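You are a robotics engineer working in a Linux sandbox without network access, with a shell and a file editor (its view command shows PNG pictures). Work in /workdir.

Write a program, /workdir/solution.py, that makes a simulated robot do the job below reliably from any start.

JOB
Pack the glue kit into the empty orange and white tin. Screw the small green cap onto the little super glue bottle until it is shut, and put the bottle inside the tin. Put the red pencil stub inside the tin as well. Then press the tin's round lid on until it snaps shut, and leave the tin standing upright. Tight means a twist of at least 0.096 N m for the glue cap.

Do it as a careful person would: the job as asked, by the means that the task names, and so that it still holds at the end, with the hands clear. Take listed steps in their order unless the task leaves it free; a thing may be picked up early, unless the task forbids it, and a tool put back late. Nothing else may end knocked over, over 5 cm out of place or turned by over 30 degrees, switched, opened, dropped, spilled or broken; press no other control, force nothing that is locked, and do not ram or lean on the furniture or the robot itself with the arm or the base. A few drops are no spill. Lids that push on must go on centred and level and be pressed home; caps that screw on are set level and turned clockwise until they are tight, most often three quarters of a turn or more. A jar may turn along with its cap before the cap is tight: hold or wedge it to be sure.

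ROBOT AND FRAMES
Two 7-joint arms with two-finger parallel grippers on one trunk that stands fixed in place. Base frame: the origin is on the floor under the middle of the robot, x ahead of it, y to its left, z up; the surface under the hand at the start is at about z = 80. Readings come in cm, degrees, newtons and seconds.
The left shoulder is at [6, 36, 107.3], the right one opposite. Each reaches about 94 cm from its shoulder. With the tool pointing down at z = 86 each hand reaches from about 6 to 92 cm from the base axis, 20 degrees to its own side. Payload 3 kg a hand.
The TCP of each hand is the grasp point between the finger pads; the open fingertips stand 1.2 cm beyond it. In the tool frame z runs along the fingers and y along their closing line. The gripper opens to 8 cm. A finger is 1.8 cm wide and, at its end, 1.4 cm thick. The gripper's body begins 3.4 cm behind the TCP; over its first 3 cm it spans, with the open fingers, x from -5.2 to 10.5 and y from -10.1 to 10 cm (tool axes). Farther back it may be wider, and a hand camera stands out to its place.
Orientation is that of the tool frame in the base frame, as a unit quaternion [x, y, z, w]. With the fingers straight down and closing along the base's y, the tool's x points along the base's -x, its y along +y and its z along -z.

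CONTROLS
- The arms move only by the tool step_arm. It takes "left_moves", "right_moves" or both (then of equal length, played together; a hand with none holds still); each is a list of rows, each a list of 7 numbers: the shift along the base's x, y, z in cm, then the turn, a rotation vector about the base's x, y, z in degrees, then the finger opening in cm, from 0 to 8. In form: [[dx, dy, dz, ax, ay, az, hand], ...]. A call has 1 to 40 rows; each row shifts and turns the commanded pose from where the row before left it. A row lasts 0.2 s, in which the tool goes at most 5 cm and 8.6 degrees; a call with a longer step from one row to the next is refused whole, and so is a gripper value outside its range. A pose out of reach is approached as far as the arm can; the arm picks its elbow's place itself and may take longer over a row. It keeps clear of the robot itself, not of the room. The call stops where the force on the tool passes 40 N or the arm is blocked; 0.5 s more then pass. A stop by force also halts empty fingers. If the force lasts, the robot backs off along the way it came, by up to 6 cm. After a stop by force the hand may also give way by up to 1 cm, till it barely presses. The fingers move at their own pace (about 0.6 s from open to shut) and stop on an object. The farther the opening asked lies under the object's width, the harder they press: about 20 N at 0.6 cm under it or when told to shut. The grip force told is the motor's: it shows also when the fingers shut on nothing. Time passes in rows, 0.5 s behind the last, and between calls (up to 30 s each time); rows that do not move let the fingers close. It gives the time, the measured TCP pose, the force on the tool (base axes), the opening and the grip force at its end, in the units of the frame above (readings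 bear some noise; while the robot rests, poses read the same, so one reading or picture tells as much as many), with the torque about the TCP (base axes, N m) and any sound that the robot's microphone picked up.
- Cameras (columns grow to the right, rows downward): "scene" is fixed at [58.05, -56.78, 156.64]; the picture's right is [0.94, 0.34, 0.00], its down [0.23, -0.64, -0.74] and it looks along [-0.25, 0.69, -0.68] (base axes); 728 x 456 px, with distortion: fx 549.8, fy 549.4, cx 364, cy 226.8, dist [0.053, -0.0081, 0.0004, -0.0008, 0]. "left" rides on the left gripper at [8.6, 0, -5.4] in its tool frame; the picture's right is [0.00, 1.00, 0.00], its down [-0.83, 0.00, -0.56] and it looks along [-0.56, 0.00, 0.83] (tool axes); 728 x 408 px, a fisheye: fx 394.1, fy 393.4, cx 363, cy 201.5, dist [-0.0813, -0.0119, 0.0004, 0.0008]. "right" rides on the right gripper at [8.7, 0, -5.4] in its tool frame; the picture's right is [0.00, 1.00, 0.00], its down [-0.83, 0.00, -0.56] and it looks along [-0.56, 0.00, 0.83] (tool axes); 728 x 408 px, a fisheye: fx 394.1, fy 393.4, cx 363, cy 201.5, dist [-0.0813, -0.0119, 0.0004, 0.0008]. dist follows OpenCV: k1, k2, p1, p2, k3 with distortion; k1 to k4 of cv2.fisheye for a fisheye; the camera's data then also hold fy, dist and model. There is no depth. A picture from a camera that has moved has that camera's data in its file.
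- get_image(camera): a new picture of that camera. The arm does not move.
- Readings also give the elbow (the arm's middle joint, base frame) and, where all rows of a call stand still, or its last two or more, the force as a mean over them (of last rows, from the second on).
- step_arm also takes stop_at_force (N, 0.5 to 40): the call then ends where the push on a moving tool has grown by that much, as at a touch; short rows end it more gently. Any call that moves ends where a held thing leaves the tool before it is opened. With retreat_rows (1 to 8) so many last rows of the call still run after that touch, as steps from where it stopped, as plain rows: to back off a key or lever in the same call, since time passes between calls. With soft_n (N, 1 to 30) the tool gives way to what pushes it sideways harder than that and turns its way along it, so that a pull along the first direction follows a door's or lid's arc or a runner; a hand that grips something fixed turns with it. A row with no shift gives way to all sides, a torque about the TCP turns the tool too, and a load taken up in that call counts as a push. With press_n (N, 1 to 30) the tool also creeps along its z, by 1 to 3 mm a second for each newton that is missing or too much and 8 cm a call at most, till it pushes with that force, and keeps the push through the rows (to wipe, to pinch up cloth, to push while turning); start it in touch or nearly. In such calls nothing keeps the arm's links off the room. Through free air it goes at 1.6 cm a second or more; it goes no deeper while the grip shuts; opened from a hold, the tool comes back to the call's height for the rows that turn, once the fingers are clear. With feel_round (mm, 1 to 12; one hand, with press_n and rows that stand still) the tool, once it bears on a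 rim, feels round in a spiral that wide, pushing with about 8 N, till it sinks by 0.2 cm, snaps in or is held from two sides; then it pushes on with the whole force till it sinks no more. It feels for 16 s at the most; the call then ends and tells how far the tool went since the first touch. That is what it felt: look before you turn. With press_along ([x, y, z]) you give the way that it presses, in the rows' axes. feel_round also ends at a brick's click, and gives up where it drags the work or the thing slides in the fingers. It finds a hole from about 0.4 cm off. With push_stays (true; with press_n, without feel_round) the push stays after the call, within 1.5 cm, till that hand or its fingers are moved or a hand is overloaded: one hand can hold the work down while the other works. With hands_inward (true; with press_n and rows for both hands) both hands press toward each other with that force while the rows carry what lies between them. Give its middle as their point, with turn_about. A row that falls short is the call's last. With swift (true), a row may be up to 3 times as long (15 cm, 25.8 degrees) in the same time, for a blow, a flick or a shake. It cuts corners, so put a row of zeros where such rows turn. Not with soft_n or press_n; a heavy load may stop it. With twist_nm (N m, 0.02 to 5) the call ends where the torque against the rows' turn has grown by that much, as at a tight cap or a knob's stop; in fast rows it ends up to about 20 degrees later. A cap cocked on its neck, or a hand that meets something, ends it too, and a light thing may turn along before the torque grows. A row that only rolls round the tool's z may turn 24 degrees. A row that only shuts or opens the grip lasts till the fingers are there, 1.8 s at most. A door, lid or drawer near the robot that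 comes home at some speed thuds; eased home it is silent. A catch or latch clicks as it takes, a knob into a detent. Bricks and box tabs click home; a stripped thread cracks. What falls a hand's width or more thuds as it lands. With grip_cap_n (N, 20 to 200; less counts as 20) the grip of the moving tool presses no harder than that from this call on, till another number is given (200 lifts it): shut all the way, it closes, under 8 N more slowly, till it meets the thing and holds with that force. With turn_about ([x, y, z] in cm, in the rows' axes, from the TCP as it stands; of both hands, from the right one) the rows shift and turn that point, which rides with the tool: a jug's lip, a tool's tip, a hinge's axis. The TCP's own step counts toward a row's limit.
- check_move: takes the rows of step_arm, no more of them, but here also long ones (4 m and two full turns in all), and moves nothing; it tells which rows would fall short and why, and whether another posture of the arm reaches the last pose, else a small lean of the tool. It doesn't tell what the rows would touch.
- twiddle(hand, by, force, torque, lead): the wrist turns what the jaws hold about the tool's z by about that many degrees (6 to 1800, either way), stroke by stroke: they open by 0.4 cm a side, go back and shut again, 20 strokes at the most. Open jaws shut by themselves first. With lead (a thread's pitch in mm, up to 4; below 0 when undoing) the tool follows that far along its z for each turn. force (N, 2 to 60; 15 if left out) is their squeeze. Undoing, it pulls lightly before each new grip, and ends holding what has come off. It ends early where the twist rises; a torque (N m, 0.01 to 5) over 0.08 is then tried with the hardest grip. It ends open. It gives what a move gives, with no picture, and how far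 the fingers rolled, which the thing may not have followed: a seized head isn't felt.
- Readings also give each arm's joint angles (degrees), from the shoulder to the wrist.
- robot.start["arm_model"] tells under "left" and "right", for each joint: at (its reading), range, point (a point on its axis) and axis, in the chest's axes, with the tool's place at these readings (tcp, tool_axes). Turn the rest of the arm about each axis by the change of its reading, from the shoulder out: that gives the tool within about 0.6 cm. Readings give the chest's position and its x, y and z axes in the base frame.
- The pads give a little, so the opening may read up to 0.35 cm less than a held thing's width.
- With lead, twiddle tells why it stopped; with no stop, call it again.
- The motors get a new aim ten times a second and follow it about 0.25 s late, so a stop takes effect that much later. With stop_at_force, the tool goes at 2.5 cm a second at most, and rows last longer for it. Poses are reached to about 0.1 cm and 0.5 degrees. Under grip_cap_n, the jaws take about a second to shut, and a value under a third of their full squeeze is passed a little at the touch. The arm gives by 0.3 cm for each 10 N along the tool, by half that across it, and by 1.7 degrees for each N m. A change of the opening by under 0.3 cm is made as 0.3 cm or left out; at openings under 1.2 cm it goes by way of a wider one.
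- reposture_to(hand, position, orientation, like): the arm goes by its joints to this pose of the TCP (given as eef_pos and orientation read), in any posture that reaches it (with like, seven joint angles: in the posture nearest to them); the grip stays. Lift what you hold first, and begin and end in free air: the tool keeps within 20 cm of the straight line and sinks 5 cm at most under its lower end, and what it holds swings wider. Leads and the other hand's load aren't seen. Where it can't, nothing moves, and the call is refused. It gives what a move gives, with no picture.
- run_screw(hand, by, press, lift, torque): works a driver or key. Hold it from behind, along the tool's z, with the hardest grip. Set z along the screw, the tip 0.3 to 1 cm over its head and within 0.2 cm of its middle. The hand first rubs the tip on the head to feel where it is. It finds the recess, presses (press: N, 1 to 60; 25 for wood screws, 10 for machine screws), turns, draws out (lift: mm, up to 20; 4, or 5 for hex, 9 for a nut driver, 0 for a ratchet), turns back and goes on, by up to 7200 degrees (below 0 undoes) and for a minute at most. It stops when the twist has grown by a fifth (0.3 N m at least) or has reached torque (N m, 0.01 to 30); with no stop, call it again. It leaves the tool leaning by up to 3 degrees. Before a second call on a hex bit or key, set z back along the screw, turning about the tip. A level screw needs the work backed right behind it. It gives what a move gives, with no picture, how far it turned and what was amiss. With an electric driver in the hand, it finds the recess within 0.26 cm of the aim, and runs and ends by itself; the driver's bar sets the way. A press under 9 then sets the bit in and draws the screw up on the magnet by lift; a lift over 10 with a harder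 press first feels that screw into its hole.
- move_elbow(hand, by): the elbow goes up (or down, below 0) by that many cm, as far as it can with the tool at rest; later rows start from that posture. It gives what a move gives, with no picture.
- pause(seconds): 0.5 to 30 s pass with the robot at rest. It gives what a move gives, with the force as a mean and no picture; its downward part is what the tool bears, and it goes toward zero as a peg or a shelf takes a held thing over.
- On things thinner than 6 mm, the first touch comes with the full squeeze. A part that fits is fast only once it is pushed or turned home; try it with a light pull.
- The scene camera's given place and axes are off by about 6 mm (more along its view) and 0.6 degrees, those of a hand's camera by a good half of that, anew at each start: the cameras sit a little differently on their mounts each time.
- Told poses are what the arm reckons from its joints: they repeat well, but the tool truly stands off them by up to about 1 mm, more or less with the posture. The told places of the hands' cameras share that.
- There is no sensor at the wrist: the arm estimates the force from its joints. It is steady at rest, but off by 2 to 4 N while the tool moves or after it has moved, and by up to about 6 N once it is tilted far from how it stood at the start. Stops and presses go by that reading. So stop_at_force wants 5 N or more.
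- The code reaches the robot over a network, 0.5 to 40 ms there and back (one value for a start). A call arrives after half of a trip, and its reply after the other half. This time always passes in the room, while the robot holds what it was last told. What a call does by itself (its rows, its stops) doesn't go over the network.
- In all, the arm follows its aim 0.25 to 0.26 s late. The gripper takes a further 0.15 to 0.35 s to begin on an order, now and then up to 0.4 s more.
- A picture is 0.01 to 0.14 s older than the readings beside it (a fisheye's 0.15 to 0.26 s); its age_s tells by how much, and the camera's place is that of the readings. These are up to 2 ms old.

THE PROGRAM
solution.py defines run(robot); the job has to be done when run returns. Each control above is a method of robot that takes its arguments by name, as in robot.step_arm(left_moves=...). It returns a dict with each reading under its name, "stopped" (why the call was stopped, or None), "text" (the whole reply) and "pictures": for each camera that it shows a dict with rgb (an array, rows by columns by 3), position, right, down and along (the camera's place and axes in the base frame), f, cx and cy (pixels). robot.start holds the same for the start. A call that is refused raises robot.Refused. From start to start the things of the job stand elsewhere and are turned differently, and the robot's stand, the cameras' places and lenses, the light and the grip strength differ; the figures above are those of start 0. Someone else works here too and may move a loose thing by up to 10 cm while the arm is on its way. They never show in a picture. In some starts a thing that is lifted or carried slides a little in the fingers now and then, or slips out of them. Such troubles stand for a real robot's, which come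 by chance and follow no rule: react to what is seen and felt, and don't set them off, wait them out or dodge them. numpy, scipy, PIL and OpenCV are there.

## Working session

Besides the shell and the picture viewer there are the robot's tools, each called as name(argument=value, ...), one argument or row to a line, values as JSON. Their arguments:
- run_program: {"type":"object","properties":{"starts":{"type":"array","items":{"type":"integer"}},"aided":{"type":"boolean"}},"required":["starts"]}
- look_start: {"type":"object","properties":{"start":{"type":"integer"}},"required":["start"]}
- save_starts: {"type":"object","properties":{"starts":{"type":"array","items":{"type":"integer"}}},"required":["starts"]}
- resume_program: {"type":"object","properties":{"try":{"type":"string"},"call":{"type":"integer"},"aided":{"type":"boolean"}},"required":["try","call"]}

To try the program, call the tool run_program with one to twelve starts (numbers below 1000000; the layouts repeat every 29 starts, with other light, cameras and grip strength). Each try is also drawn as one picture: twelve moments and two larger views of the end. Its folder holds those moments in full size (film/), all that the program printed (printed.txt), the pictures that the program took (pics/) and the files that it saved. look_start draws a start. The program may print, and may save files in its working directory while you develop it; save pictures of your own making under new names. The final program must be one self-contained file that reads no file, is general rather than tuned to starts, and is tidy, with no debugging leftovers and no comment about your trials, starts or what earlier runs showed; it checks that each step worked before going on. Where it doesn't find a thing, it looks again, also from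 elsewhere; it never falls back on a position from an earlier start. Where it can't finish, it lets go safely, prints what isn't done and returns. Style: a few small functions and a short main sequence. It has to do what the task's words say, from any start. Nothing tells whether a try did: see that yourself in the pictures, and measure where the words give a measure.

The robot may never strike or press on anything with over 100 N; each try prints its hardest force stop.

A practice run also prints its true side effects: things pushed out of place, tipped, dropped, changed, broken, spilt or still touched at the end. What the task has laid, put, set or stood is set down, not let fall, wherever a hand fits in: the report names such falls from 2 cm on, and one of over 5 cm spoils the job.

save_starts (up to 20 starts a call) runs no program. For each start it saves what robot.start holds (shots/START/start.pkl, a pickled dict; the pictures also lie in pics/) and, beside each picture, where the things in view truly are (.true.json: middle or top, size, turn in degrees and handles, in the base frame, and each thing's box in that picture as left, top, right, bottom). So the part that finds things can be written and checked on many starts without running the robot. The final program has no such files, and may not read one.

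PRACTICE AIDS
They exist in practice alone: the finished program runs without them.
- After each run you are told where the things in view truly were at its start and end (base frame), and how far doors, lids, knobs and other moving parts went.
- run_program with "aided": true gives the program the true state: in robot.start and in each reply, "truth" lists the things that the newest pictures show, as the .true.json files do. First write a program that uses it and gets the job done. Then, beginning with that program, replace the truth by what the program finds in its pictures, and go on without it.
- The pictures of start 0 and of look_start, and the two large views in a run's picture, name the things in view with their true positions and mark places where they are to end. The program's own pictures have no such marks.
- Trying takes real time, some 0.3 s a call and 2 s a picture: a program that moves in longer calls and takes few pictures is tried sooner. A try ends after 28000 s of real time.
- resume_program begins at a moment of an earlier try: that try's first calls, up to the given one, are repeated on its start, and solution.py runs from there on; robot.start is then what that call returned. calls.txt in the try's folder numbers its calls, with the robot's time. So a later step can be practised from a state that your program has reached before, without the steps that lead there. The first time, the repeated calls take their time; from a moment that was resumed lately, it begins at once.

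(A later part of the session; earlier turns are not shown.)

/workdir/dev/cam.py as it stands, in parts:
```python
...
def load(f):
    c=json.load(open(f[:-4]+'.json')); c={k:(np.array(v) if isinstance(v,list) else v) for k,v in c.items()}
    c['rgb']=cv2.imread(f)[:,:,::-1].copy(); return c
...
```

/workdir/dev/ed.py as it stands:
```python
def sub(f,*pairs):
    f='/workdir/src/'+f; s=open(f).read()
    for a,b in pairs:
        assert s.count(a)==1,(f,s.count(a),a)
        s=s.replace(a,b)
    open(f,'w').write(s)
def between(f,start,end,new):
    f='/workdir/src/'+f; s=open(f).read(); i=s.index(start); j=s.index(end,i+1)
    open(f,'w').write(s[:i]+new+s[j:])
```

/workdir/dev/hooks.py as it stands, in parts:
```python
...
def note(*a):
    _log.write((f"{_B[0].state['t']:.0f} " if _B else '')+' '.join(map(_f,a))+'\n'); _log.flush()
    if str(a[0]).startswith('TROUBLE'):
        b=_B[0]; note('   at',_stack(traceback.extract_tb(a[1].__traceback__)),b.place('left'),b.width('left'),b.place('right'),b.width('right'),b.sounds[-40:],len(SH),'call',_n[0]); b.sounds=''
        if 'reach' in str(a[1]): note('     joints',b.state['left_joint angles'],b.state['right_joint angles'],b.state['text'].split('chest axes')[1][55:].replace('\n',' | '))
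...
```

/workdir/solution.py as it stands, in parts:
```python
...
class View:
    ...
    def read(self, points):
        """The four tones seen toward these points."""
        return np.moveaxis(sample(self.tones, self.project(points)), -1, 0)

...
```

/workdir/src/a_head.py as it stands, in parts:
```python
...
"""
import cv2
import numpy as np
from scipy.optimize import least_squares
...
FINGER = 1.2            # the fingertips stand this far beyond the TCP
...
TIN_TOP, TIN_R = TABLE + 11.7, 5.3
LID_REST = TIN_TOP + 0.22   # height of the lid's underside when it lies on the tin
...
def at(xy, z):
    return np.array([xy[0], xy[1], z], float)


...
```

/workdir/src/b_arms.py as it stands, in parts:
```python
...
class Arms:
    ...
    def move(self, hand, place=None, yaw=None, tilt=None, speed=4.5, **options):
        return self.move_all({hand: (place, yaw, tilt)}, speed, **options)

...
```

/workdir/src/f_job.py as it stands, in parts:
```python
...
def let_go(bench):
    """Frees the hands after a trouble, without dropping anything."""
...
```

```bash
cd /workdir && cat src/f_job.py; cat dev/hooks.py dev/mk.sh
```

```text
# ---------------------------------------------------------------- room to work in

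# The boxes of a hand: from and to along its heading, half the width, and the height over the TCP.
HAND_BOXES = ((-2.2, 2.2, 10.3, 3.3), (-3.2, 3.2, 10.3, 5.0), (0, 5.4, 1.8, 4.4), (-11.1, 0, 2.5, 4.9), (-1, 1, 4.5, -FINGER))
LID_REACH = 11.6        # from the lid's middle to each open hand beside it


def clearance(place, yaw, thing, radius, top):
    """How far an upright hand at this pose stays from a standing cylinder."""
    ahead, aside = (thing - place) @ heading(yaw), abs((thing - place) @ heading(yaw + 90))
    return min(np.hypot(max(back - ahead, ahead - front, 0), max(aside - half, 0))
               for back, front, half, height in HAND_BOXES if place[2] + height < top + 0.4) - radius


def pencil_grasps(bench, tin):
    """The ways to take the pencil: the gap to a tin standing there (4 if it is more), the spare reach, hand and yaw."""
    pencil = bench.where["pencil"]
    reach = {hand: bench.spare_reach(hand, pencil) for hand in HANDS}
    return [(min(4, clearance(pencil, yaw, tin, TIN_R, TIN_TOP)), min(reach[hand], bench.spare_reach(hand, tin)), hand, yaw)
            for hand in HANDS if reach[hand] >= min(0, max(reach.values()))
            for yaw in bench.wrist_yaws(hand, pencil, (bench.pencil_yaw, bench.pencil_yaw + 180))]


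def tin_margin(bench, tin, name):
    """By how much a tin standing there would leave the hands room for this thing."""
    place = bench.where[name]
    if name == "pencil":
        return max(pencil_grasps(bench, tin))[0] - 1.0
    if name == "lid":
        return min(clearance(place + heading(yaw) * LID_REACH, 0, tin, TIN_R, TIN_TOP) for yaw in (90, -90)) - 1.0
    return dist(tin, place) - (12.5 if name == "cap" and "cap" not in bench.handled else 16.5)


def tin_suits(bench, tin, names, margin):
    reach = min(bench.spare_reach(hand, tin + heading(90) * SIDE[hand] * aside) for hand in HANDS for aside in (0, 8))
    return reach > margin and all(tin_margin(bench, tin, name) > margin for name in names if name in bench.where)


def clear_spot(bench, name, suits):
    """The nearest spot that suits and to which the thing can be carried just over the bench, or None."""
    start, room = bench.where[name], bench.room(but=name)
    spots = GRID.reshape(*GRID_SIZE, 3)[::3, ::3].reshape(-1, 3)
    ways = start + np.linspace(0, 1, 40)[:, None, None] * (spots - start)
    spots = spots[(room(spots) > 7) & (room(ways).min(0) > min(RADII[name] + 1, room(start[None])[0] - 0.3))]
    return next(filter(suits, sorted(spots, key=lambda spot: dist(spot, start))), None)


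def make_room(bench, needed, later=()):
    """Moves the tin if it is out of reach or in the way of the things needed now or, where that can be helped, later."""
    for names in ((*needed, *later), needed):
        if tin_suits(bench, bench.where["tin"], names, 0):
            return
        goal = clear_spot(bench, "tin", lambda spot: tin_suits(bench, spot, names, 2.0))
        if goal is not None:
            return move_tin(bench, goal)
    raise Trouble("there is no free place for the tin")


def carry_low(bench, hand, name, goal):
    """Takes the thing that is between the fingers and carries it just over the bench."""
    bench.take(hand, name)
    start = bench.place(hand)
    end = start + goal - bench.where[name]
    bench.move(hand, start + 0.7 * UP, speed=0.5)
    bench.move(hand, end + 0.7 * UP, speed=1.2)
    bench.check_hold(hand)
    bench.move(hand, end, speed=0.3, stop_at_force=8)
    bench.grip(hand, 4.5)
    bench.rise(hand, end[2] + 6)
    bench.where[name] = goal
    bench.where[name] = bench.sight([bench.look(hand)], name, 2.5)


def move_tin(bench, goal):
    def ease(choice):
        return min(bench.spare_reach(choice[0], place + 5 * heading(choice[1])) for place in (bench.where["tin"], goal))

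    hand, side = max(((hand, side) for hand in HANDS for side in range(0, 360, 30)), key=ease)
    rim = 5.0 * heading(side)
    yaw = bench.wrist_yaws(hand, bench.where["tin"] + rim, (side - 90, side + 90))[0]
    bench.park(OTHER[hand])
    bench.opening[hand] = 4.0
    bench.aim(hand, "tin", TIN_TOP + 6, yaw, rim, within=1.0)
    bench.aim(hand, "tin", TIN_TOP + 2, yaw, rim, within=0.4)
    bench.sink(hand, at(bench.where["tin"] + rim, TIN_TOP - 0.3))
    carry_low(bench, hand, "tin", goal)


def move_bottle(bench):
    """Takes the open bottle away from a cap that has fallen beside it."""
    cap, tin, bottle = (bench.where[name] for name in ("cap", "tin", "bottle"))
    goal = clear_spot(bench, "bottle", lambda spot: min(dist(spot, cap), dist(spot, tin), bench.spare_reach("left", spot) + 14) > 18)
    if goal is None:
        raise Trouble("there is no free place for the bottle")
    yaw = bench.wrist_yaws("left", bottle, (bearing(tin - bottle), bearing(bottle - tin)))[0]
    bench.opening["left"] = 4.5
    bench.aim("left", "bottle", NOZZLE_TOP + 2, yaw)
    bench.sink("left", at(bench.where["bottle"], NOZZLE_TOP - 3.1))
    carry_low(bench, "left", "bottle", goal)


def free_yaw(bench, place, yaws):
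    """The yaw at which the left hand keeps best clear of the tin and the open bottle, which is moved if need be."""
    def gap(yaw, things):
        return min(3, *(clearance(place, yaw, *thing) for thing in things))

    things = [(bench.where["tin"], TIN_R, TIN_TOP)]
    if not bench.capped:
        things += [(bench.where["bottle"], 1.3, TABLE + 5), (bench.where["bottle"], 0.5, NOZZLE_TOP)]
    yaw = max(bench.wrist_yaws("left", place, yaws), key=lambda yaw: gap(yaw, things))
    if not bench.capped and gap(yaw, things[1:]) < 1.0 and "cap" in bench.handled:
        move_bottle(bench)
        return free_yaw(bench, place, yaws)
    return yaw


def open_spot(bench, hand):
    """A spot near the hand with room all round it, if it can be far from the tin and where the left hand reaches."""
    def lack(spot):
        return (min(dist(spot, bench.where["tin"]) - 26, 0) + min(bench.spare_reach("left", spot) - 6, 0)
                - 0.05 * dist(spot, bench.place(hand)))

    spots = np.array([spot for spot in GRID[::7] if bench.spare_reach(hand, spot) > 6])
    return spots[np.argmax(np.minimum(bench.room()(spots), 13) + [lack(spot) for spot in spots])]


def set_down(bench, hand, spot, yaw, tilt=0.0):
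    bench.travel(hand, at(spot, TABLE + 10), yaw, tilt, over=TIN_TOP + 10.5 if dist(bench.place(hand), spot) > 5 else TABLE + 10)
    bench.move(hand, at(spot, TABLE + 0.5), speed=0.3, stop_at_force=5)
    bench.shift({hand: 0.1 * UP}, 1.0)
    bench.grip(hand, 4.0)
    bench.rise(hand, TABLE + 11)


# ---------------------------------------------------------------- a cap or bottle that has fallen over

def lying_middle(bench, xy):
    return at(xy, TABLE + RADII["bottle" if bench.capped else "cap"])


def look_at_lying(bench, guess, yaw):
    """The middle of the lying cap and the bearing of its top, by a close look along it."""
    bench.opening["left"] = 4.0
    bench.travel("left", at(guess, TRAVEL - 3), yaw, over=TRAVEL - 3)
    bench.sink("left", at(guess, TABLE + 5))
    view = bench.look("left")
    contrast, middle, top = lying_pose([view], lying_middle(bench, guess))
    if contrast < 0.3:
        raise Trouble("the fallen cap is not where it was")
    top = in_line(top, yaw)
    near_end = fit([view], CAP, middle - heading(top) * CAP_H / 2, (0, 1, 1, 5, 0), lying(top))[0]
    middle = near_end + heading(top) * CAP_H / 2
    points_away = label_behind(view, middle, top) if bench.capped else hollow(view, near_end, lying(top))
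    note("lying", contrast, middle, top, points_away)
    return middle, top if points_away else top + 180


def stand_up(bench, middle, top):
    """Lays the fallen thing crosswise where there is room, takes it at a slant and swings it upright."""
    yaw = free_yaw(bench, at(middle, TABLE + FINGER), (top, top + 180))
    middle, top = look_at_lying(bench, middle, yaw)
    bench.sink("left", at(middle, TABLE + FINGER + 0.2), in_line(top, yaw))
    bench.take("left", "cap")
    spot = open_spot(bench, "left")
    across = bench.outward("left", spot) - 90
    set_down(bench, "left", spot, across + (0 if abs(near_turn(top, yaw) - yaw) < 90 else 180))
    middle, top = look_at_lying(bench, spot, across)
    top = near_turn(top, across)
    if abs(top - across) > 50:
        raise Trouble("the fallen cap points the wrong way")
    hold = middle + 0.6 * heading(top) + (0.5 if bench.capped else 0.75) * UP
    bench.move("left", hold - 5 * attitude(top, -47).apply(UP), top, -47.0, speed=2)
    bench.sink("left", hold)
    bench.take("left", "cap")
    set_down(bench, "left", hold, across, 43.0 if bench.capped else 32.0)


def check_standing(bench, views):
    """Stands the cap up if it lies, and has the step begun again."""
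    standing = np.mean([search([view], CAP, bench.where["cap"], (3, 3, 0))[1] for view in views])
    contrast, middle, top = lying_pose(views, lying_middle(bench, bench.where["cap"]))
    note("standing", standing, "lying", contrast, middle, top)
    if contrast > standing:
        stand_up(bench, middle, top)
        raise Trouble("the cap had fallen over")
    bench.capped = bench.tight = False


# ---------------------------------------------------------------- the glue

CAP_GRIP = CAP_H - 0.5              # height of the TCP over the held cap's lower edge
GRIP_HEIGHT = CAP_SHUT + CAP_GRIP   # and over the foot of the capped bottle
NOZZLE_TOP, COLLAR_TOP = TABLE + 7.8, TABLE + 5.8
STOW_SIDE = -45.0       # the bottle stands on this side of the tin's middle, the pencil goes opposite


def take_cap(bench):
    """Picks up the loose cap with the left hand; gives the middle of its lower edge in the tool's frame."""
    z = TABLE + CAP_GRIP
    bench.opening["left"] = 4.0
    views = bench.look_round("left", "cap")
    if "cap" in bench.handled:
        check_standing(bench, views)
    bench.calibrate("left", "cap", views)
    yaw = free_yaw(bench, at(bench.where["cap"], z), range(0, 360, 10))
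    bench.opening["left"] = 4.0
    views += [bench.aim("left", "cap", height, yaw, span=span) for height, span in ((z + 3.2, 1.5), (z, 0.7))]
    bench.calibrate("left", "cap", views)
    bench.settle("left", at(bench.where["cap"], z), yaw)
    bench.take("left", "cap")
    if hollow(views[-2], bench.where["cap"] + CAP_H * UP, UPRIGHT):
        spot = open_spot(bench, "left")
        set_down(bench, "left", spot, bench.outward("left", spot) - 90, -45.0)
        raise Trouble("the cap stood on its head")
    view = bench.look("left")
    cap = fit([view], CAP, search([view], CAP, bench.where["cap"], (0.5, 0.5, 0))[0])[0]
    return bench.rotation("left").inv().apply(cap - bench.place("left"))


def held_cap(bench, view, edge):
    """Where the held cap's lower edge is now; it may have slid down the fingers since `edge` was taken."""
    bench.check_hold("left")
    turn = bench.rotation("left")
    place, contrast = search([view], CAP, bench.place("left") + turn.apply(edge), (0, 0.3, 1.6), turn * FLIP)
    if contrast < 0.15:
        raise Trouble("the cap sits askew in the fingers")
    return fit([view], CAP, place, (0.03, 0.2, 0.5, 0, 0), turn * FLIP)[0]


def line_up(bench, view, edge, height, offset=(0, 0)):
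    """Brings the held cap's lower edge to this height over the neck, or ahead and aside of it by the offset."""
    bench.where["bottle"] = bench.sight([view], "bottle", 0.8)
    yaw, place = bench.angles("left")[0], bench.place("left")
    way = at(bench.where["bottle"], height) - held_cap(bench, view, edge) + offset[0] * heading(yaw) + offset[1] * heading(yaw + 90)
    if np.hypot(*way[:2]) > 0.25:
        bench.move("left", place + at(way, 0), speed=0.8)
    bench.settle("left", place + way, yaw)
    note("  lined", offset, bench.place("left") - place - way)


def start_cap(bench, edge):
    """Sets the held cap on the neck, till the bottle comes along when it is lifted, and gives it half a turn."""
    yaw = bench.outward("left", bench.where["bottle"]) + 85
    line_up(bench, bench.aim("left", "bottle", NOZZLE_TOP + 2 + edge[2], yaw), edge, NOZZLE_TOP + 0.4)
    line_up(bench, bench.look("left"), edge, COLLAR_TOP + 0.8)
    view = bench.look("left")
    offsets = [(0.04 * ahead, 0.06 * aside) for ahead in range(-6, 7) for aside in range(-2, 3) if (ahead + aside) % 2 == 0]
    for offset in sorted(offsets, key=lambda offset: np.hypot(offset[0], 1.4 * offset[1]))[:21]:
        line_up(bench, view, edge, COLLAR_TOP + 0.3, offset)
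        bench.touch("left", bench.place("left")[2] - 1.2, speed=0.15)
        seated = bench.place("left")
        bench.shift({"left": 1.2 * UP}, 0.5)
        view = bench.look("left")
        if search([view], BOTTLE, bench.where["bottle"] + 0.6 * UP, (0, 0, 1.0))[0][2] > TABLE + 0.6:
            bench.move("left", seated, speed=0.3, stop_at_force=8)
            bench.capped = True
            bench.roll("left", 200, 12, press_n=6)
            return
    raise Trouble("the cap does not go onto the neck")


def take_bottle(bench):
    """Picks up the standing bottle by its cap."""
    z = TABLE + GRIP_HEIGHT
    yaw = bench.outward("left", bench.where["fitted cap"])
    bench.opening["left"] = 4.0
    for height, span in ((z + 6, 2.5), (z + 2.5, 1.0)):
        bench.aim("left", "fitted cap", height, yaw, span=span)
    bench.sink("left", at(bench.where["fitted cap"], z))
    bench.take("left", "cap")


def hanging_bottle(bench, views):
    """The foot and the frame of the capped bottle, which is about in line with the left hand."""
    frame = bench.rotation("left") * FLIP
    foot = search(views, CAPPED, bench.place("left") - frame.apply(GRIP_HEIGHT * UP), (0, 0.5, 1.6), frame)[0]
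    return fit(views, CAPPED, foot, (0.3, 0.3, 0.5, 3, 3), frame)


def meeting_place(bench):
    """A place that both hands reach, near the left one and well away from the tin's mouth."""
    start, tin = bench.place("left"), bench.where["tin"]
    def worth(spot):
        gap = min(dist(start + share * (spot - start), tin) for share in np.linspace(0, 1, 12))
        return min(gap, 10) + min(dist(spot - 3 * heading(90), tin), 15) - 0.1 * dist(spot, start)

    return max((np.array([x, y, 102.0]) for x in range(45, 59, 2) for y in range(-6, 25, 2)), key=worth)


def face_cap(bench):
    """Lines the open left hand up with the cap of the bottle in the right one, rolled back for a stroke."""
    views = [bench.look("left")]
    bench.roll("left", -80)
    views.append(bench.look("left"))
    foot, frame = hanging_bottle(bench, views)
    axis = frame.apply(UP)
    way = foot + axis * GRIP_HEIGHT - bench.place("left")
    turn = np.degrees(np.cross(bench.rotation("left").apply(UP), -axis))
    bench.play({"left": [[*way / 4, *turn / 4, bench.opening["left"]]] * 4})


def tighten(bench):
    """The right hand holds the bottle while the left one turns the cap till it slips in the fingers."""
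    spot = meeting_place(bench)
    down, across = attitude(-90, 45).apply(UP), attitude(90, 45).apply(UP)
< truncated lines 308-335 >
...not get tight")


def stow_bottle(bench):
    aside = heading(STOW_SIDE)
    bench.aim("left", "tin", TIN_TOP + 10.5, STOW_SIDE, aside)
    view = bench.aim("left", "tin", TIN_TOP + 4, STOW_SIDE, aside, within=0.4)
    drop = bench.place("left")[2] - held_cap(bench, view, CAP_GRIP * UP)[2] + CAP_SHUT
    lowest = max(TIN_TOP - 3.2, TABLE + 0.3 + drop)
    bench.sink("left", at(bench.where["tin"] + aside, lowest + 0.6))
    bench.touch("left", lowest)
    bench.grip("left", 2.2)
    bench.rise("left", TRAVEL + 1)


def pack_glue(bench):
    bench.survey(("tin", "cap", "fitted cap", "bottle", "pencil", "lid"), {"tin", "cap", "bottle"}, {"tin", "fitted cap"})
    if bench.tight and bench.in_tin("left", GREEN):
        return
    bench.capped |= "fitted cap" in bench.where
    if bench.capped:
        bench.where.pop("bottle", None)
    make_room(bench, ("cap", "fitted cap", "bottle"), ("pencil", "lid"))
    bench.park("right")
    if "fitted cap" in bench.where:
        take_bottle(bench)
    else:
        start_cap(bench, take_cap(bench))
    bench.rise("left", TIN_TOP + 10.3, speed=3)
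    if not bench.tight:
        tighten(bench)
    stow_bottle(bench)
    if not bench.in_tin("left", GREEN):
        raise Trouble("the bottle is not seen in the tin")


# ---------------------------------------------------------------- the pencil

def take_pencil(bench):
    """Picks up the pencil; gives the hand that holds it."""
    _, _, hand, yaw = max(pencil_grasps(bench, bench.where["tin"]))
    bench.park(OTHER[hand])
    bench.opening[hand] = 3.0
    bench.aim(hand, "pencil", TRAVEL - 3, yaw, within=1.0)
    yaw = in_line(bench.pencil_yaw, yaw)
    if clearance(bench.where["pencil"], yaw, bench.where["tin"], TIN_R, TIN_TOP) < 0.3:
        make_room(bench, ("pencil",), ("lid",))
        raise Trouble("the pencil lay too near the tin")
    bench.aim(hand, "pencil", TABLE + 3.5, yaw, within=0.4)
    bench.sink(hand, at(bench.where["pencil"], TABLE + FINGER + 0.5), in_line(bench.pencil_yaw, yaw))
    bench.touch(hand, TABLE + FINGER - 0.5)
    bench.shift({hand: 0.15 * UP}, 1.0)
    bench.take(hand, "pencil")
    return hand


def pack_pencil(bench):
    bench.survey(("tin", "pencil", "lid"), {"tin", "pencil"})
    if "pencil" in bench.handled and (bench.in_tin("left", RED) or bench.pencil_stowed and "pencil" not in bench.where):
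        return
    make_room(bench, ("pencil",), ("lid",))
    hand = take_pencil(bench)
    aside = -0.9 * heading(STOW_SIDE)
    yaw = bench.wrist_yaws(hand, bench.where["tin"], (STOW_SIDE + 90, STOW_SIDE - 90))[0]
    bench.aim(hand, "tin", TIN_TOP + 3, yaw, aside, within=0.4)
    bench.check_hold(hand)
    bench.sink(hand, at(bench.where["tin"] + aside, TIN_TOP - 1.8))
    bench.check_hold(hand)
    bench.grip(hand, 1.6)
    bench.pencil_stowed = True
    if not bench.in_tin(hand, RED):
        raise Trouble("the pencil is not seen in the tin")


# ---------------------------------------------------------------- the lid

LID_GRIP = 20.55        # between the two TCPs, when the backs of the open fingers squeeze the lid


def beside(bench, middle, z, reach, **options):
    """Takes the two hands to either side of a place."""
    bench.move_all({hand: (at(middle, z) + heading(90) * SIDE[hand] * reach, 0.0, 0.0) for hand in HANDS}, **options)


def between(bench):
    return (bench.place("left") + bench.place("right")) / 2


def carry(bench, goal, speed):
    bench.shift({hand: goal - between(bench) for hand in HANDS}, speed)


def take_lid(bench):
    """The lid is wider than a hand opens, so it is squeezed between the two hands."""
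    bench.move("right", at(bench.where["lid"], TRAVEL + 3) - 14 * heading(90), 0.0)
    beside(bench, bench.where["lid"], TRAVEL + 3, 14)
    beside(bench, bench.where["lid"], TRAVEL - 3, LID_REACH)
    beside(bench, bench.where["lid"], TABLE + 3, LID_REACH, speed=0.5, stop_at_force=10)
    if between(bench)[2] > TABLE + 3.5:
        raise Trouble("something is in the hands' way")
    bench.where["lid"] = bench.sight([bench.look("right")], "lid", 0.8)
    beside(bench, bench.where["lid"], TABLE + FINGER + 0.6, LID_REACH, speed=1)
    for hand in HANDS:
        bench.touch(hand, TABLE + FINGER - 0.6)
    bench.shift({hand: 0.04 * UP for hand in HANDS}, 1.0)
    inward = (dist(bench.place("left"), bench.place("right")) - LID_GRIP) / 2
    bench.shift({hand: -SIDE[hand] * inward * heading(90) for hand in HANDS}, 0.17)


def release_lid(bench):
    bench.shift({hand: 2.0 * SIDE[hand] * heading(90) for hand in HANDS}, 0.4)
    beside(bench, between(bench), TRAVEL + 3, 14)


def lay_lid(bench):
    make_room(bench, ("lid",))
    bench.park("left")
    bench.calibrate("right", "lid", bench.look_round("right", "lid"))
    bench.aim("right", "tin", TIN_TOP + 7, 0.0)
    make_room(bench, ("lid",))
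    bench.park("left")
    bench.opening = {hand: 8.0 for hand in HANDS}
    bench.aim("right", "lid", TRAVEL - 3, 0.0)
    take_lid(bench)
    home = between(bench)
    try:
        carry(bench, at(home, TIN_TOP + 4), 1.5)
        carry(bench, at(bench.where["tin"], TIN_TOP + 4), 1.5)
        views = [bench.look(hand) for hand in HANDS]
        lid, contrast = search(views, LID, between(bench) - FINGER * UP, (1.5, 1.5, 0))
        if contrast < 0.2:
            raise Trouble("the lid is not between the hands")
        lid, tin = fit(views, LID, lid, (1, 1, 0.3, 0, 0))[0], bench.sight(views, "tin", 1.5)
        note("lid over", lid - between(bench), tin - bench.where["tin"])
    except Trouble:
        carry(bench, at(home, between(bench)[2]), 1.5)
        carry(bench, home + 0.1 * UP, 1.0)
        release_lid(bench)
        raise
    goal = between(bench) + at(tin, LID_REST) - lid
    carry(bench, goal + 0.7 * UP, 1.0)
    carry(bench, goal, 0.25)
    release_lid(bench)
    bench.where["tin"], bench.where["laid lid"] = tin, at(tin, LID_REST)


def lid_offset(bench, hand):
    """How far the lid lies off the tin's middle, by two views across each other."""
    views = [bench.aim(hand, "laid lid", TIN_TOP + 7, yaw, within=1.0) for yaw in (-SIDE[hand] * 90.0, 0.0)]
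    lid = fit(views, LID, search(views, LID, bench.where["laid lid"], (1, 1, 0.5))[0], (1, 1, 0.5, 0, 0))[0]
    bench.where["laid lid"] = at(lid, LID_REST)
    tin = fit(views, TIN_WALL, search(views, TIN_WALL, at(lid, TABLE), (1.5, 1.5, 0))[0])[0]
    return (lid - tin) * [1, 1, 0]


def nudge_lid(bench, hand, offset):
    """Pushes the lid's edge toward the tin's middle with the shut fingers."""
    yaw, outward = bench.wrist_yaws(hand, bench.where["laid lid"], (bearing(offset), bearing(offset) + 180))[0], heading(bearing(offset))
    contact = at(bench.where["laid lid"] + 5.95 * outward, TIN_TOP + FINGER + 0.1)
    bench.travel(hand, contact + outward + 2 * UP, yaw)
    bench.sink(hand, contact + outward)
    bench.move(hand, contact - offset, speed=0.2)
    bench.move(hand, contact + outward, speed=1)


def press_lid(bench):
    hand = max(HANDS, key=lambda hand: bench.spare_reach(hand, bench.where["laid lid"]))
    bench.park(OTHER[hand])
    bench.opening[hand] = 0.0
    for allowed in (0.18, 0.25, 0.3, 0.3):
        offset = lid_offset(bench, hand)
        note("lid offset", offset)
        if np.linalg.norm(offset) < allowed:
            break
        nudge_lid(bench, hand, offset)
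    else:
        raise Trouble("the lid does not come to lie in the middle")
    bench.move(hand, at(bench.where["laid lid"], TIN_TOP + FINGER + 0.9), speed=2)
    bench.sounds = ""
    bench.move(hand, at(bench.where["laid lid"], TIN_TOP + FINGER - 1.2), speed=0.06, stop_at_force=34)
    bench.rise(hand, TRAVEL)
    if "snap" not in bench.sounds:
        raise Trouble("the lid does not snap shut")


def shut_tin(bench):
    bench.survey(("tin", "lid", "laid lid"), {"tin", "lid"}, {"laid lid"})
    if "laid lid" not in bench.where:
        lay_lid(bench)
    press_lid(bench)


# ---------------------------------------------------------------- the job

def ready_right_camera(bench):
    bench.survey(("lid",), {"lid"})
    bench.park("left")
    bench.calibrate("right", "lid", bench.look_round("right", "lid"))


def let_go(bench):
    """Frees the hands after a trouble, without dropping anything."""
    if all(bench.holds(hand) for hand in HANDS):
        bench.grip("right", 7.0)
    for hand in HANDS:
        if not bench.holds(hand) and bench.opening[hand] == 0:
            bench.grip(hand, bench.width(hand) + 1.0)
    for hand in sorted(HANDS, key=bench.holds):
        if bench.load[hand] == "tin":
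            bench.touch(hand, TIN_TOP - 1.0)
            bench.grip(hand, 4.0)
        along = bench.rotation(hand).apply(UP)
        if bench.place(hand)[2] < TIN_TOP + 10:
            bench.shift({hand: along * (TIN_TOP + 10.5 - bench.place(hand)[2]) / min(along[2], -0.7)}, 3.0)
        if bench.holds(hand):
            spot = open_spot(bench, hand)
            set_down(bench, hand, spot, bench.outward(hand, spot))
        bench.park(hand)


def attempt(bench, step, tries=12):
    """Does a step, and begins it afresh after a trouble; gives the last trouble if it never worked."""
    for tried in range(tries):
        bench.troubles = tried
        try:
            return step(bench)
        except Trouble as trouble:
            last = trouble
            note("TROUBLE", trouble)
        try:
            let_go(bench)
        except Trouble as trouble:
            note("TROUBLE in let_go", trouble)
    return last


STEPS = ((ready_right_camera, None), (pack_glue, "the glue is not capped and in the tin"),
         (pack_pencil, "the pencil is not in the tin"), (shut_tin, "the tin is not shut"))


def run(robot):
    bench = Bench(robot)
    for done, (step, _) in enumerate(STEPS):
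        trouble = attempt(bench, step)
        if trouble:
            print(f"Stopped because {trouble}. Not done:", "; ".join(lack for _, lack in STEPS[done:] if lack))
            return
    for hand in HANDS:
        bench.park(hand)


# ---- development hooks
import pickle, sys, traceback, time
_log=open('log.txt','w'); _B=[]; SH=[]; TR={}
_N={'cap':'glue cap','bottle':'super glue bottle','tin':'wood varnish tin','lid':'lid','pencil':'pencil stub'}
def _f(x):
    if isinstance(x,(np.ndarray,list,tuple)):
        try: return str(np.round(np.array(x,float),2).tolist())
        except Exception: return str(x)
    return f'{x:.2f}' if isinstance(x,float) else str(x)[:170]
def note(*a):
    _log.write((f"{_B[0].state['t']:.0f} " if _B else '')+' '.join(map(_f,a))+'\n'); _log.flush()
    if str(a[0]).startswith('TROUBLE'):
        b=_B[0]; note('   at',_stack(traceback.extract_tb(a[1].__traceback__)),b.place('left'),b.width('left'),b.place('right'),b.width('right'),b.sounds[-40:],len(SH),'call',_n[0]); b.sounds=''
        if 'reach' in str(a[1]): note('     joints',b.state['left_joint angles'],b.state['right_joint angles'],b.state['text'].split('chest axes')[1][55:].replace('\n',' | '))
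def _stack(fr): return '>'.join(f.name for f in fr if f.name not in('run','attempt','_run','w','<module>','<listcomp>','<lambda>','<genexpr>','_look','_call'))[-70:]
def _truth(n):
    t=TR.get(_N[n.split()[-1]]); return t and np.array([*t['centre'][:2],t['foot_top_z'][0]])
_call0=Arms.call; _n=[0]
def _call(self,control,**k):
    if not _B: _B.append(self)
    r=_call0(self,control,**k); _n[0]+=1; self.seen=[t['name'] for t in r.get('truth',[])] if control=='get_image' else getattr(self,'seen',[])
    if r.get('stopped') and ('40' in str(r['stopped']) or k.get('stop_at_force',0)>20): note('STOP',_stack(traceback.extract_stack()),str(r['stopped'])[:90],r['left_force'],r['right_force'],'call',_n[0])
    if control=='get_image': TR.update({t['name']:t for t in r.get('truth',[])})
    return r
Arms.call=_call
_look0=Bench.look
def _look(self,hand):
    v=_look0(self,hand); p={k:x for k,x in v.picture.items() if k!='rgb'}; st=[f.name for f in traceback.extract_stack()[:-1] if not f.name.startswith(('<','_')) and f.name!='w']
    p.update(png=cv2.imencode('.png',v.picture['rgb'])[1],tag='/'.join(st[-2:]),truth={k:TR.get(x) for k,x in _N.items()},seen=[k for k,x in _N.items() if x in self.seen],cam=hand,tcp=self.place(hand),quat=self.state[hand+'_orientation'],width=self.width(hand),mount=self.mounts[hand].copy(),t=self.state['t'],call=_n[0])
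    SH.append(p); return v
Bench.look=_look
def _wrap(owner,name,after):
    f=getattr(owner,name) if owner else globals()[name]
    def w(*a,**k):
        r=f(*a,**k)
        try: after(r,*a,**k)
        except Exception as e: note('hook failed',name,repr(e))
        return r
    setattr(owner,name,w) if owner else globals().__setitem__(name,w)
def _err(n,p):
    t=_truth(n); return '' if t is None else 'err '+_f(p-t)
_wrap(Bench,'survey',lambda r,b,*a:note('survey',len(SH),'call',_n[0],'; '.join(f"{n} {np.round(p[:2]).astype(int).tolist()} {'' if _truth(n) is None else round(dist(p,_truth(n)),1)}" for n,p in b.where.items())))
_wrap(Bench,'calibrate',lambda r,b,h,n,v:note('calib',h,b.mounts[h],_err(n,b.where[n])))
_wrap(Bench,'in_tin',lambda r,b,h,t:note('in_tin',t,r))
_wrap(Arms,'take',lambda r,b,h,n,**k:note('take',h,n,b.width(h),b.state[h+'_grip_force'],'call',_n[0]) if not k else None)
_wrap(Arms,'touch',lambda r,b,h,z,**k:note('  touch',h,r,b.place(h)))
_wrap(None,'move_tin',lambda r,b,g:note('tin moved',g,b.where['tin'],_err('tin',b.where['tin'])))
_wrap(None,'held_cap',lambda r,b,v,e:note('  held',b.rotation('left').inv().apply(r-b.place('left')),'off',b.rotation('left').inv().apply(r-b.where.get('bottle',r))[:2],_err('cap',r)))
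_wrap(None,'hanging_bottle',lambda r,b,v:note('  hanging',b.rotation('left').inv().apply(r[0]-b.place('left')),((b.rotation('left')*FLIP).inv()*r[1]).as_rotvec(degrees=True)[:2],'' if 'super glue bottle' not in TR else 'err '+_f(r[0]+r[1].apply(3.9*UP)-TR['super glue bottle']['centre'])))
_wrap(None,'move_bottle',lambda r,b:note('bottle moved',b.where['bottle'],_err('bottle',b.where['bottle'])))
def _lid(b):
    l,t=TR.get('lid'),TR.get('wood varnish tin'); return (np.subtract(l['centre'],t['centre'])[:2],l['foot_top_z'][0],l['tilt']) if l and t else ()
_wrap(None,'lid_offset',lambda r,b,h:note('   true',*_lid(b)))
_wrap(None,'press_lid',lambda r,b:(b.look(max(HANDS,key=lambda h:-dist(b.place(h),b.where['laid lid']))),note('shut',*_lid(b))))
_run=run
attempt.__defaults__=(5,)
def run(robot):
    if 'arm_model' not in robot.start: robot.start['arm_model']={h:{'point':[[6,36*SIDE[h],0]]} for h in HANDS}
    try: globals().get('dev_run',_run)(robot); note('end')
    except Exception: note('ERROR'); _log.write(traceback.format_exc()[-600:]+_B[0].state['text']); _log.flush(); print('ERROR')
    finally: pickle.dump(SH,open('shots.pkl','wb'))
#!/bin/bash
# builds solution.py with development hooks (and an optional dev script)
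cd /workdir; cat src/[a-f]_*.py dev/hooks.py $1 > solution.py; python3 -m pyflakes solution.py 2>/dev/null | head; python3 -c "import ast;ast.parse(open('solution.py').read())"
```

```bash
cd /workdir && sed -n 300,340p src/f_job.py; for s in 41 119 100 94; do echo == $s; grep -E "STOP|true|shut|lid offset" runs/039_start$s/log.txt | cut -c1-230 | head -12; done; ls runs/039_start41; tail -30 runs/039_start41/calls.txt | cut -c1-200 | head -5; sed -n 286,294p runs/039_start41/calls.txt | cut -c1-300
```

```text
    turn = np.degrees(np.cross(bench.rotation("left").apply(UP), -axis))
    bench.play({"left": [[*way / 4, *turn / 4, bench.opening["left"]]] * 4})


def tighten(bench):
    """The right hand holds the bottle while the left one turns the cap till it slips in the fingers."""
    spot = meeting_place(bench)
    down, across = attitude(-90, 45).apply(UP), attitude(90, 45).apply(UP)
    standby = spot + 5.3 * down - 10 * across
    bench.opening["right"] = 7.0
    bench.move_all({"left": (spot, -90.0, 45.0), "right": (standby, 90.0, 45.0)})
    foot, frame = hanging_bottle(bench, [bench.look("left")])
    bench.check_hold("left")
    bench.move("right", foot + frame.apply(2.3 * UP), speed=2)
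    bench.take("right", "bottle")
    bench.grip("left", 3.5)
    face_cap(bench)
    for strokes in (3, 2, 2):
        for _ in range(strokes):
            bench.take("left", "cap", force=28)
            bench.roll("left", 170, 12)
            bench.grip("left", 3.5)
            bench.check_hold("right")
            bench.roll("left", -170)
        bench.tight = "twist" in str(bench.call("twiddle", hand="left", by=90, torque=1.3 * TIGHT, lead=0.1)["stopped"])
        note("tight", bench.tight, bench.state["text"][-110:].replace("\n", " | "))
        if bench.tight:
            break
    bench.roll("left", (bench.rotation("left").inv() * attitude(-90, 45)).as_rotvec(degrees=True)[2])
    bench.take("left", "cap")
    bench.grip("right", 7.0)
    bench.move("right", standby)
    bench.move("left", spot, STOW_SIDE, 0.0)
    bench.park("right")
    if not bench.tight:
        raise Trouble("the cap does not get tight")


def stow_bottle(bench):
    aside = heading(STOW_SIDE)
    bench.aim("left", "tin", TIN_TOP + 10.5, STOW_SIDE, aside)
== 41
400    true [-0.1, -0.1] 91.90 0
400 lid offset [-0.11, -0.04, 0.0]
411    at shut_tin>press_lid>move>move_all [39.92, 47.94, 114.0] 7.97 [58.07, -0.26, 93.28] 0.00 heard: snap 63 call 291
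457    true [0.0, 0.0] 91.80 0
457 lid offset [-0.08, -0.05, 0.0]
469    at shut_tin>press_lid>move>move_all [39.98, 47.88, 114.01] 7.97 [58.09, -0.17, 93.33] 0.00  73 call 326
521    true [0.0, 0.0] 91.80 0
521 lid offset [-0.07, -0.05, 0.0]
531    at shut_tin>press_lid>move>move_all [39.96, 47.94, 114.05] 7.97 [58.29, -0.11, 93.3] 0.00  85 call 366
583    true [0.0, 0.0] 91.80 0
583 lid offset [-0.07, -0.04, 0.0]
594    at shut_tin>press_lid>move>move_all [40.03, 47.87, 114.06] 7.97 [58.36, -0.13, 93.31] 0.00  97 call 406
== 119
515    true [0.0, 0.0] 91.90 0
515 lid offset [-0.14, 0.08, 0.0]
525    at shut_tin>press_lid>move>move_all [68.89, 6.95, 93.3] 0.00 [39.96, -47.9, 113.97] 7.99 heard: snap 85 call 366
574    true [0.0, 0.0] 91.80 0
574 lid offset [-0.08, 0.09, 0.0]
586 STOP _run_module_as_main>_run_code>shut_tin>press_lid>move>move_all>play stopped in row 36 (left hand): the force on the tool changed by as much as was asked; the  [-2.7, -2.1, 3.2] [0.7, -0.2, 1.0] call 401
587 TROUBLE the lid does not snap shut
587    at shut_tin>press_lid [68.89, 7.02, 96.85] 0.00 [40.22, -47.92, 113.93] 7.99  95 call 402
636    true [0.0, 0.0] 91.80 0
636 lid offset [-0.1, 0.08, 0.0]
648    at shut_tin>press_lid>move>move_all [68.93, 6.87, 93.29] 0.00 [39.87, -47.98, 114.0] 7.99  107 call 441
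702    true [0.0, 0.0] 91.80 0
== 100
411    true [-0.1, 0.0] 91.90 0
411 lid offset [-0.12, 0.1, 0.0]
419 STOP _run_module_as_main>_run_code>shut_tin>press_lid>move>move_all>play stopped in row 23 (left hand): the force on the tool changed by as much as was asked; the  [-0.4, -0.6, 7.6] [-1.2, 1.0, 1.1] call 305
421 shut [0.0, 0.0] 91.80 0
== 94
398    true [-0.3, 0.1] 91.90 0
398 lid offset [-0.29, 0.07, 0.0]
420    true [0.0, 0.0] 91.90 0
420 lid offset [-0.04, -0.06, 0.0]
431 STOP _run_module_as_main>_run_code>shut_tin>press_lid>move>move_all>play stopped in row 31 (right hand): the force on the tool changed by as much as was asked; the [-1.6, 0.2, -0.3] [-0.5, 0.9, 4.6] call 316
432 shut [0.1, 0.0] 91.90 0
calls.txt
film
film.png
log.txt
pics
printed.txt
shots.pkl
solution.py
421 618.0 s step_arm
422 619.0 s pause
423 619.1 s get_image
424 620.2 s pause
425 620.2 s get_image
286 398.8 s step_arm
287 399.5 s step_arm
288 400.5 s pause
289 400.6 s get_image
290 403.2 s step_arm
291 410.7 s step_arm
292 412.8 s step_arm
293 413.9 s step_arm
294 414.6 s step_arm
```

```bash
cd /workdir && python3 - <<'E'
import sys; sys.path.insert(0,'dev')
from ed import *
sub('src/f_job.py',
('''    bench.sounds = ""
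    bench.move(hand, at(bench.where["laid lid"], TIN_TOP + FINGER - 1.2), speed=0.06, stop_at_force=34)
''','''    bench.move(hand, at(bench.where["laid lid"], TIN_TOP + FINGER - 1.5), speed=0.06, slack=5, stop_at_force=34)
'''),
('''            note("TROUBLE", trouble)
        try:
            let_go(bench)
        except Trouble as trouble:
            note("TROUBLE in let_go", trouble)
''','''            note("TROUBLE", trouble)
        with contextlib.suppress(Trouble):
            let_go(bench)
'''))
sub('src/a_head.py',('import cv2\n','import contextlib\n\nimport cv2\n'))
E
grep -n "heard" -r runs/03[5-9]_start*/log.txt | grep -o "heard: [a-z, ]*" | sort | uniq -c
python3 - <<'E'
import json,glob,collections
z=collections.defaultdict(set)
for f in glob.glob('/workdir/shots/*/pics/*scene*.true.json'):
    d=json.load(open(f))
    things=d if isinstance(d,list) else d.get('things',d.get('truth'))
    for t in things:
        z[t['name']].add((tuple(t.get('foot_top_z',())),))
for k,v in z.items(): print(k,sorted(v)[:6])
E
ls shots
```

```text
      2 heard: snap
      2 heard: snap 
      8 heard: thud 
super glue bottle [((80.0, 87.8),)]
wood varnish tin [((80.0, 91.7),)]
pencil stub [((80.0, 80.8),)]
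lid [((80.0, 80.3),)]
sanding block [((80.0, 83.0),)]
glue cap [((80.0, 82.8),)]
torn glue card [((80.0, 80.1),)]
pine spacer block [((80.0, 81.8),)]
card shim [((80.0, 80.1),)]
bar clamp pad [((),)]
bar clamp screw handle [((),)]
clamping batten [((80.0, 81.8),)]
bar clamp clutch lever [((),)]
bar clamp jaw [((),)]
bar clamp [((80.0, 82.6),)]
0
1
10
11
12
13
14
2
3
4
5
6
7
8
9Traceback (most recent call last):
  File "<stdin>", line 3, in <module>
  File "/workdir/dev/ed.py", line 2, in sub
    f='/workdir/src/'+f; s=open(f).read()
                           ~~~~^^^
FileNotFoundError: [Errno 2] No such file or directory: '/workdir/src/src/f_job.py'
```

```bash
cd /workdir && python3 - <<'E'
import sys; sys.path.insert(0,'dev')
from ed import *
sub('f_job.py',
('''    bench.sounds = ""
    bench.move(hand, at(bench.where["laid lid"], TIN_TOP + FINGER - 1.2), speed=0.06, stop_at_force=34)
''','''    bench.move(hand, at(bench.where["laid lid"], TIN_TOP + FINGER - 1.5), speed=0.06, slack=5, stop_at_force=34)
'''),
('''    bench.where["tin"], bench.where["laid lid"] = tin, at(tin, LID_REST)
''','''    bench.where["tin"], bench.where["laid lid"] = tin, at(tin, LID_REST)
    bench.sounds = ""
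'''),
('''            note("TROUBLE", trouble)
        try:
            let_go(bench)
        except Trouble as trouble:
            note("TROUBLE in let_go", trouble)
''','''            note("TROUBLE", trouble)
            print(f"Beginning {step.__name__} again because {trouble}.")
        with contextlib.suppress(Trouble):
            let_go(bench)
'''))
sub('a_head.py',('import cv2\n','import contextlib\n\nimport cv2\n'))
s=open('dev/hooks.py').read()
s=s.replace("_run=run\n","""_lg0=let_go
def let_go(b):
    try: return _lg0(b)
    except Trouble as t: note('TROUBLE in let_go',t); raise
_run=run
""")
open('dev/hooks.py','w').write(s)
E
cat > dev/final.sh <<'E'
#!/bin/bash
# builds the clean solution.py
cd /workdir; cat src/[a-f]_*.py | grep -v -E '^\s*note\(' > solution.py; python3 -m pyflakes solution.py; python3 -c "import ast;ast.parse(open('solution.py').read())"; wc -l solution.py; grep -n "note" solution.py
E
chmod +x dev/final.sh; dev/final.sh; awk 'length>125' solution.py | cut -c1-150; python3 - <<'E'
import ast,re
s=open('/workdir/solution.py').read()
t=ast.parse(s)
names=[n.name for n in ast.walk(t) if isinstance(n,(ast.FunctionDef,ast.ClassDef))]+[x.id for n in t.body if isinstance(n,ast.Assign) for tt in n.targets for x in ast.walk(tt) if isinstance(x,ast.Name)]
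for n in names:
    if len(re.findall(r'\b'+n+r'\b',s))<2: print('unused',n)
for a in set(re.findall(r'self\.(\w+) =',s)):
    if len(re.findall(r'\.'+a+r'\b',s))<2: print('attr',a)
E
```

```text
1212 solution.py
HAND_BOXES = ((-2.2, 2.2, 10.3, 3.3), (-3.2, 3.2, 10.3, 5.0), (0, 5.4, 1.8, 4.4), (-11.1, 0, 2.5, 4.9), (-1, 1, 4.5, -FINGER))
    goal = clear_spot(bench, "bottle", lambda spot: min(dist(spot, cap), dist(spot, tin), bench.spare_reach("left", spot) + 14) > 18)
    bench.travel(hand, at(spot, TABLE + 10), yaw, tilt, over=TIN_TOP + 10.5 if dist(bench.place(hand), spot) > 5 else TABLE + 10)
    way = at(bench.where["bottle"], height) - held_cap(bench, view, edge) + offset[0] * heading(yaw) + offset[1] * heading(yaw + 90)
    yaw, outward = bench.wrist_yaws(hand, bench.where["laid lid"], (bearing(offset), bearing(offset) + 180))[0], heading(bearing(offset))
unused run
unused __missing__
python3.13: No module named pyflakes
```

```bash
cd /workdir && sed -i 's/ python3 -m pyflakes solution.py;//' dev/final.sh && grep -n -E '.{121,}' src/*.py | cut -c1-200
```

```text
src/c_view.py:118:        return np.concatenate([*(view.misses(edges, turn.apply(own) + origin) for view, edges, own in seen), 3 * change])
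src/d_things.py:134:    """Whether the bottle's black label lies behind the lying cap, as seen along this bearing, rather than ahead of it."""
src/e_bench.py:66:        taken = cv2.morphologyEx(cv2.morphologyEx(taken, cv2.MORPH_CLOSE, np.ones((3, 3))), cv2.MORPH_OPEN, np.ones((5, 5)))
src/f_job.py:6:HAND_BOXES = ((-2.2, 2.2, 10.3, 3.3), (-3.2, 3.2, 10.3, 5.0), (0, 5.4, 1.8, 4.4), (-11.1, 0, 2.5, 4.9), (-1, 1, 4.5, -FINGER))
src/f_job.py:21:    return [(min(4, clearance(pencil, yaw, tin, TIN_R, TIN_TOP)), min(reach[hand], bench.spare_reach(hand, tin)), hand, yaw)
src/f_job.py:51:    """Moves the tin if it is out of reach or in the way of the things needed now or, where that can be helped, later."""
src/f_job.py:94:    goal = clear_spot(bench, "bottle", lambda spot: min(dist(spot, cap), dist(spot, tin), bench.spare_reach("left", spot) + 14) > 18)
src/f_job.py:130:    bench.travel(hand, at(spot, TABLE + 10), yaw, tilt, over=TIN_TOP + 10.5 if dist(bench.place(hand), spot) > 5 else TABLE + 10)
src/f_job.py:236:    way = at(bench.where["bottle"], height) - held_cap(bench, view, edge) + offset[0] * heading(yaw) + offset[1] * heading(yaw + 90)
src/f_job.py:249:    offsets = [(0.04 * ahead, 0.06 * aside) for ahead in range(-6, 7) for aside in range(-2, 3) if (ahead + aside) % 2 == 0]
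src/f_job.py:351:    bench.survey(("tin", "cap", "fitted cap", "bottle", "pencil", "lid"), {"tin", "cap", "bottle"}, {"tin", "fitted cap"})
src/f_job.py:493:    yaw, outward = bench.wrist_yaws(hand, bench.where["laid lid"], (bearing(offset), bearing(offset) + 180))[0], heading(bearing(offset))
```

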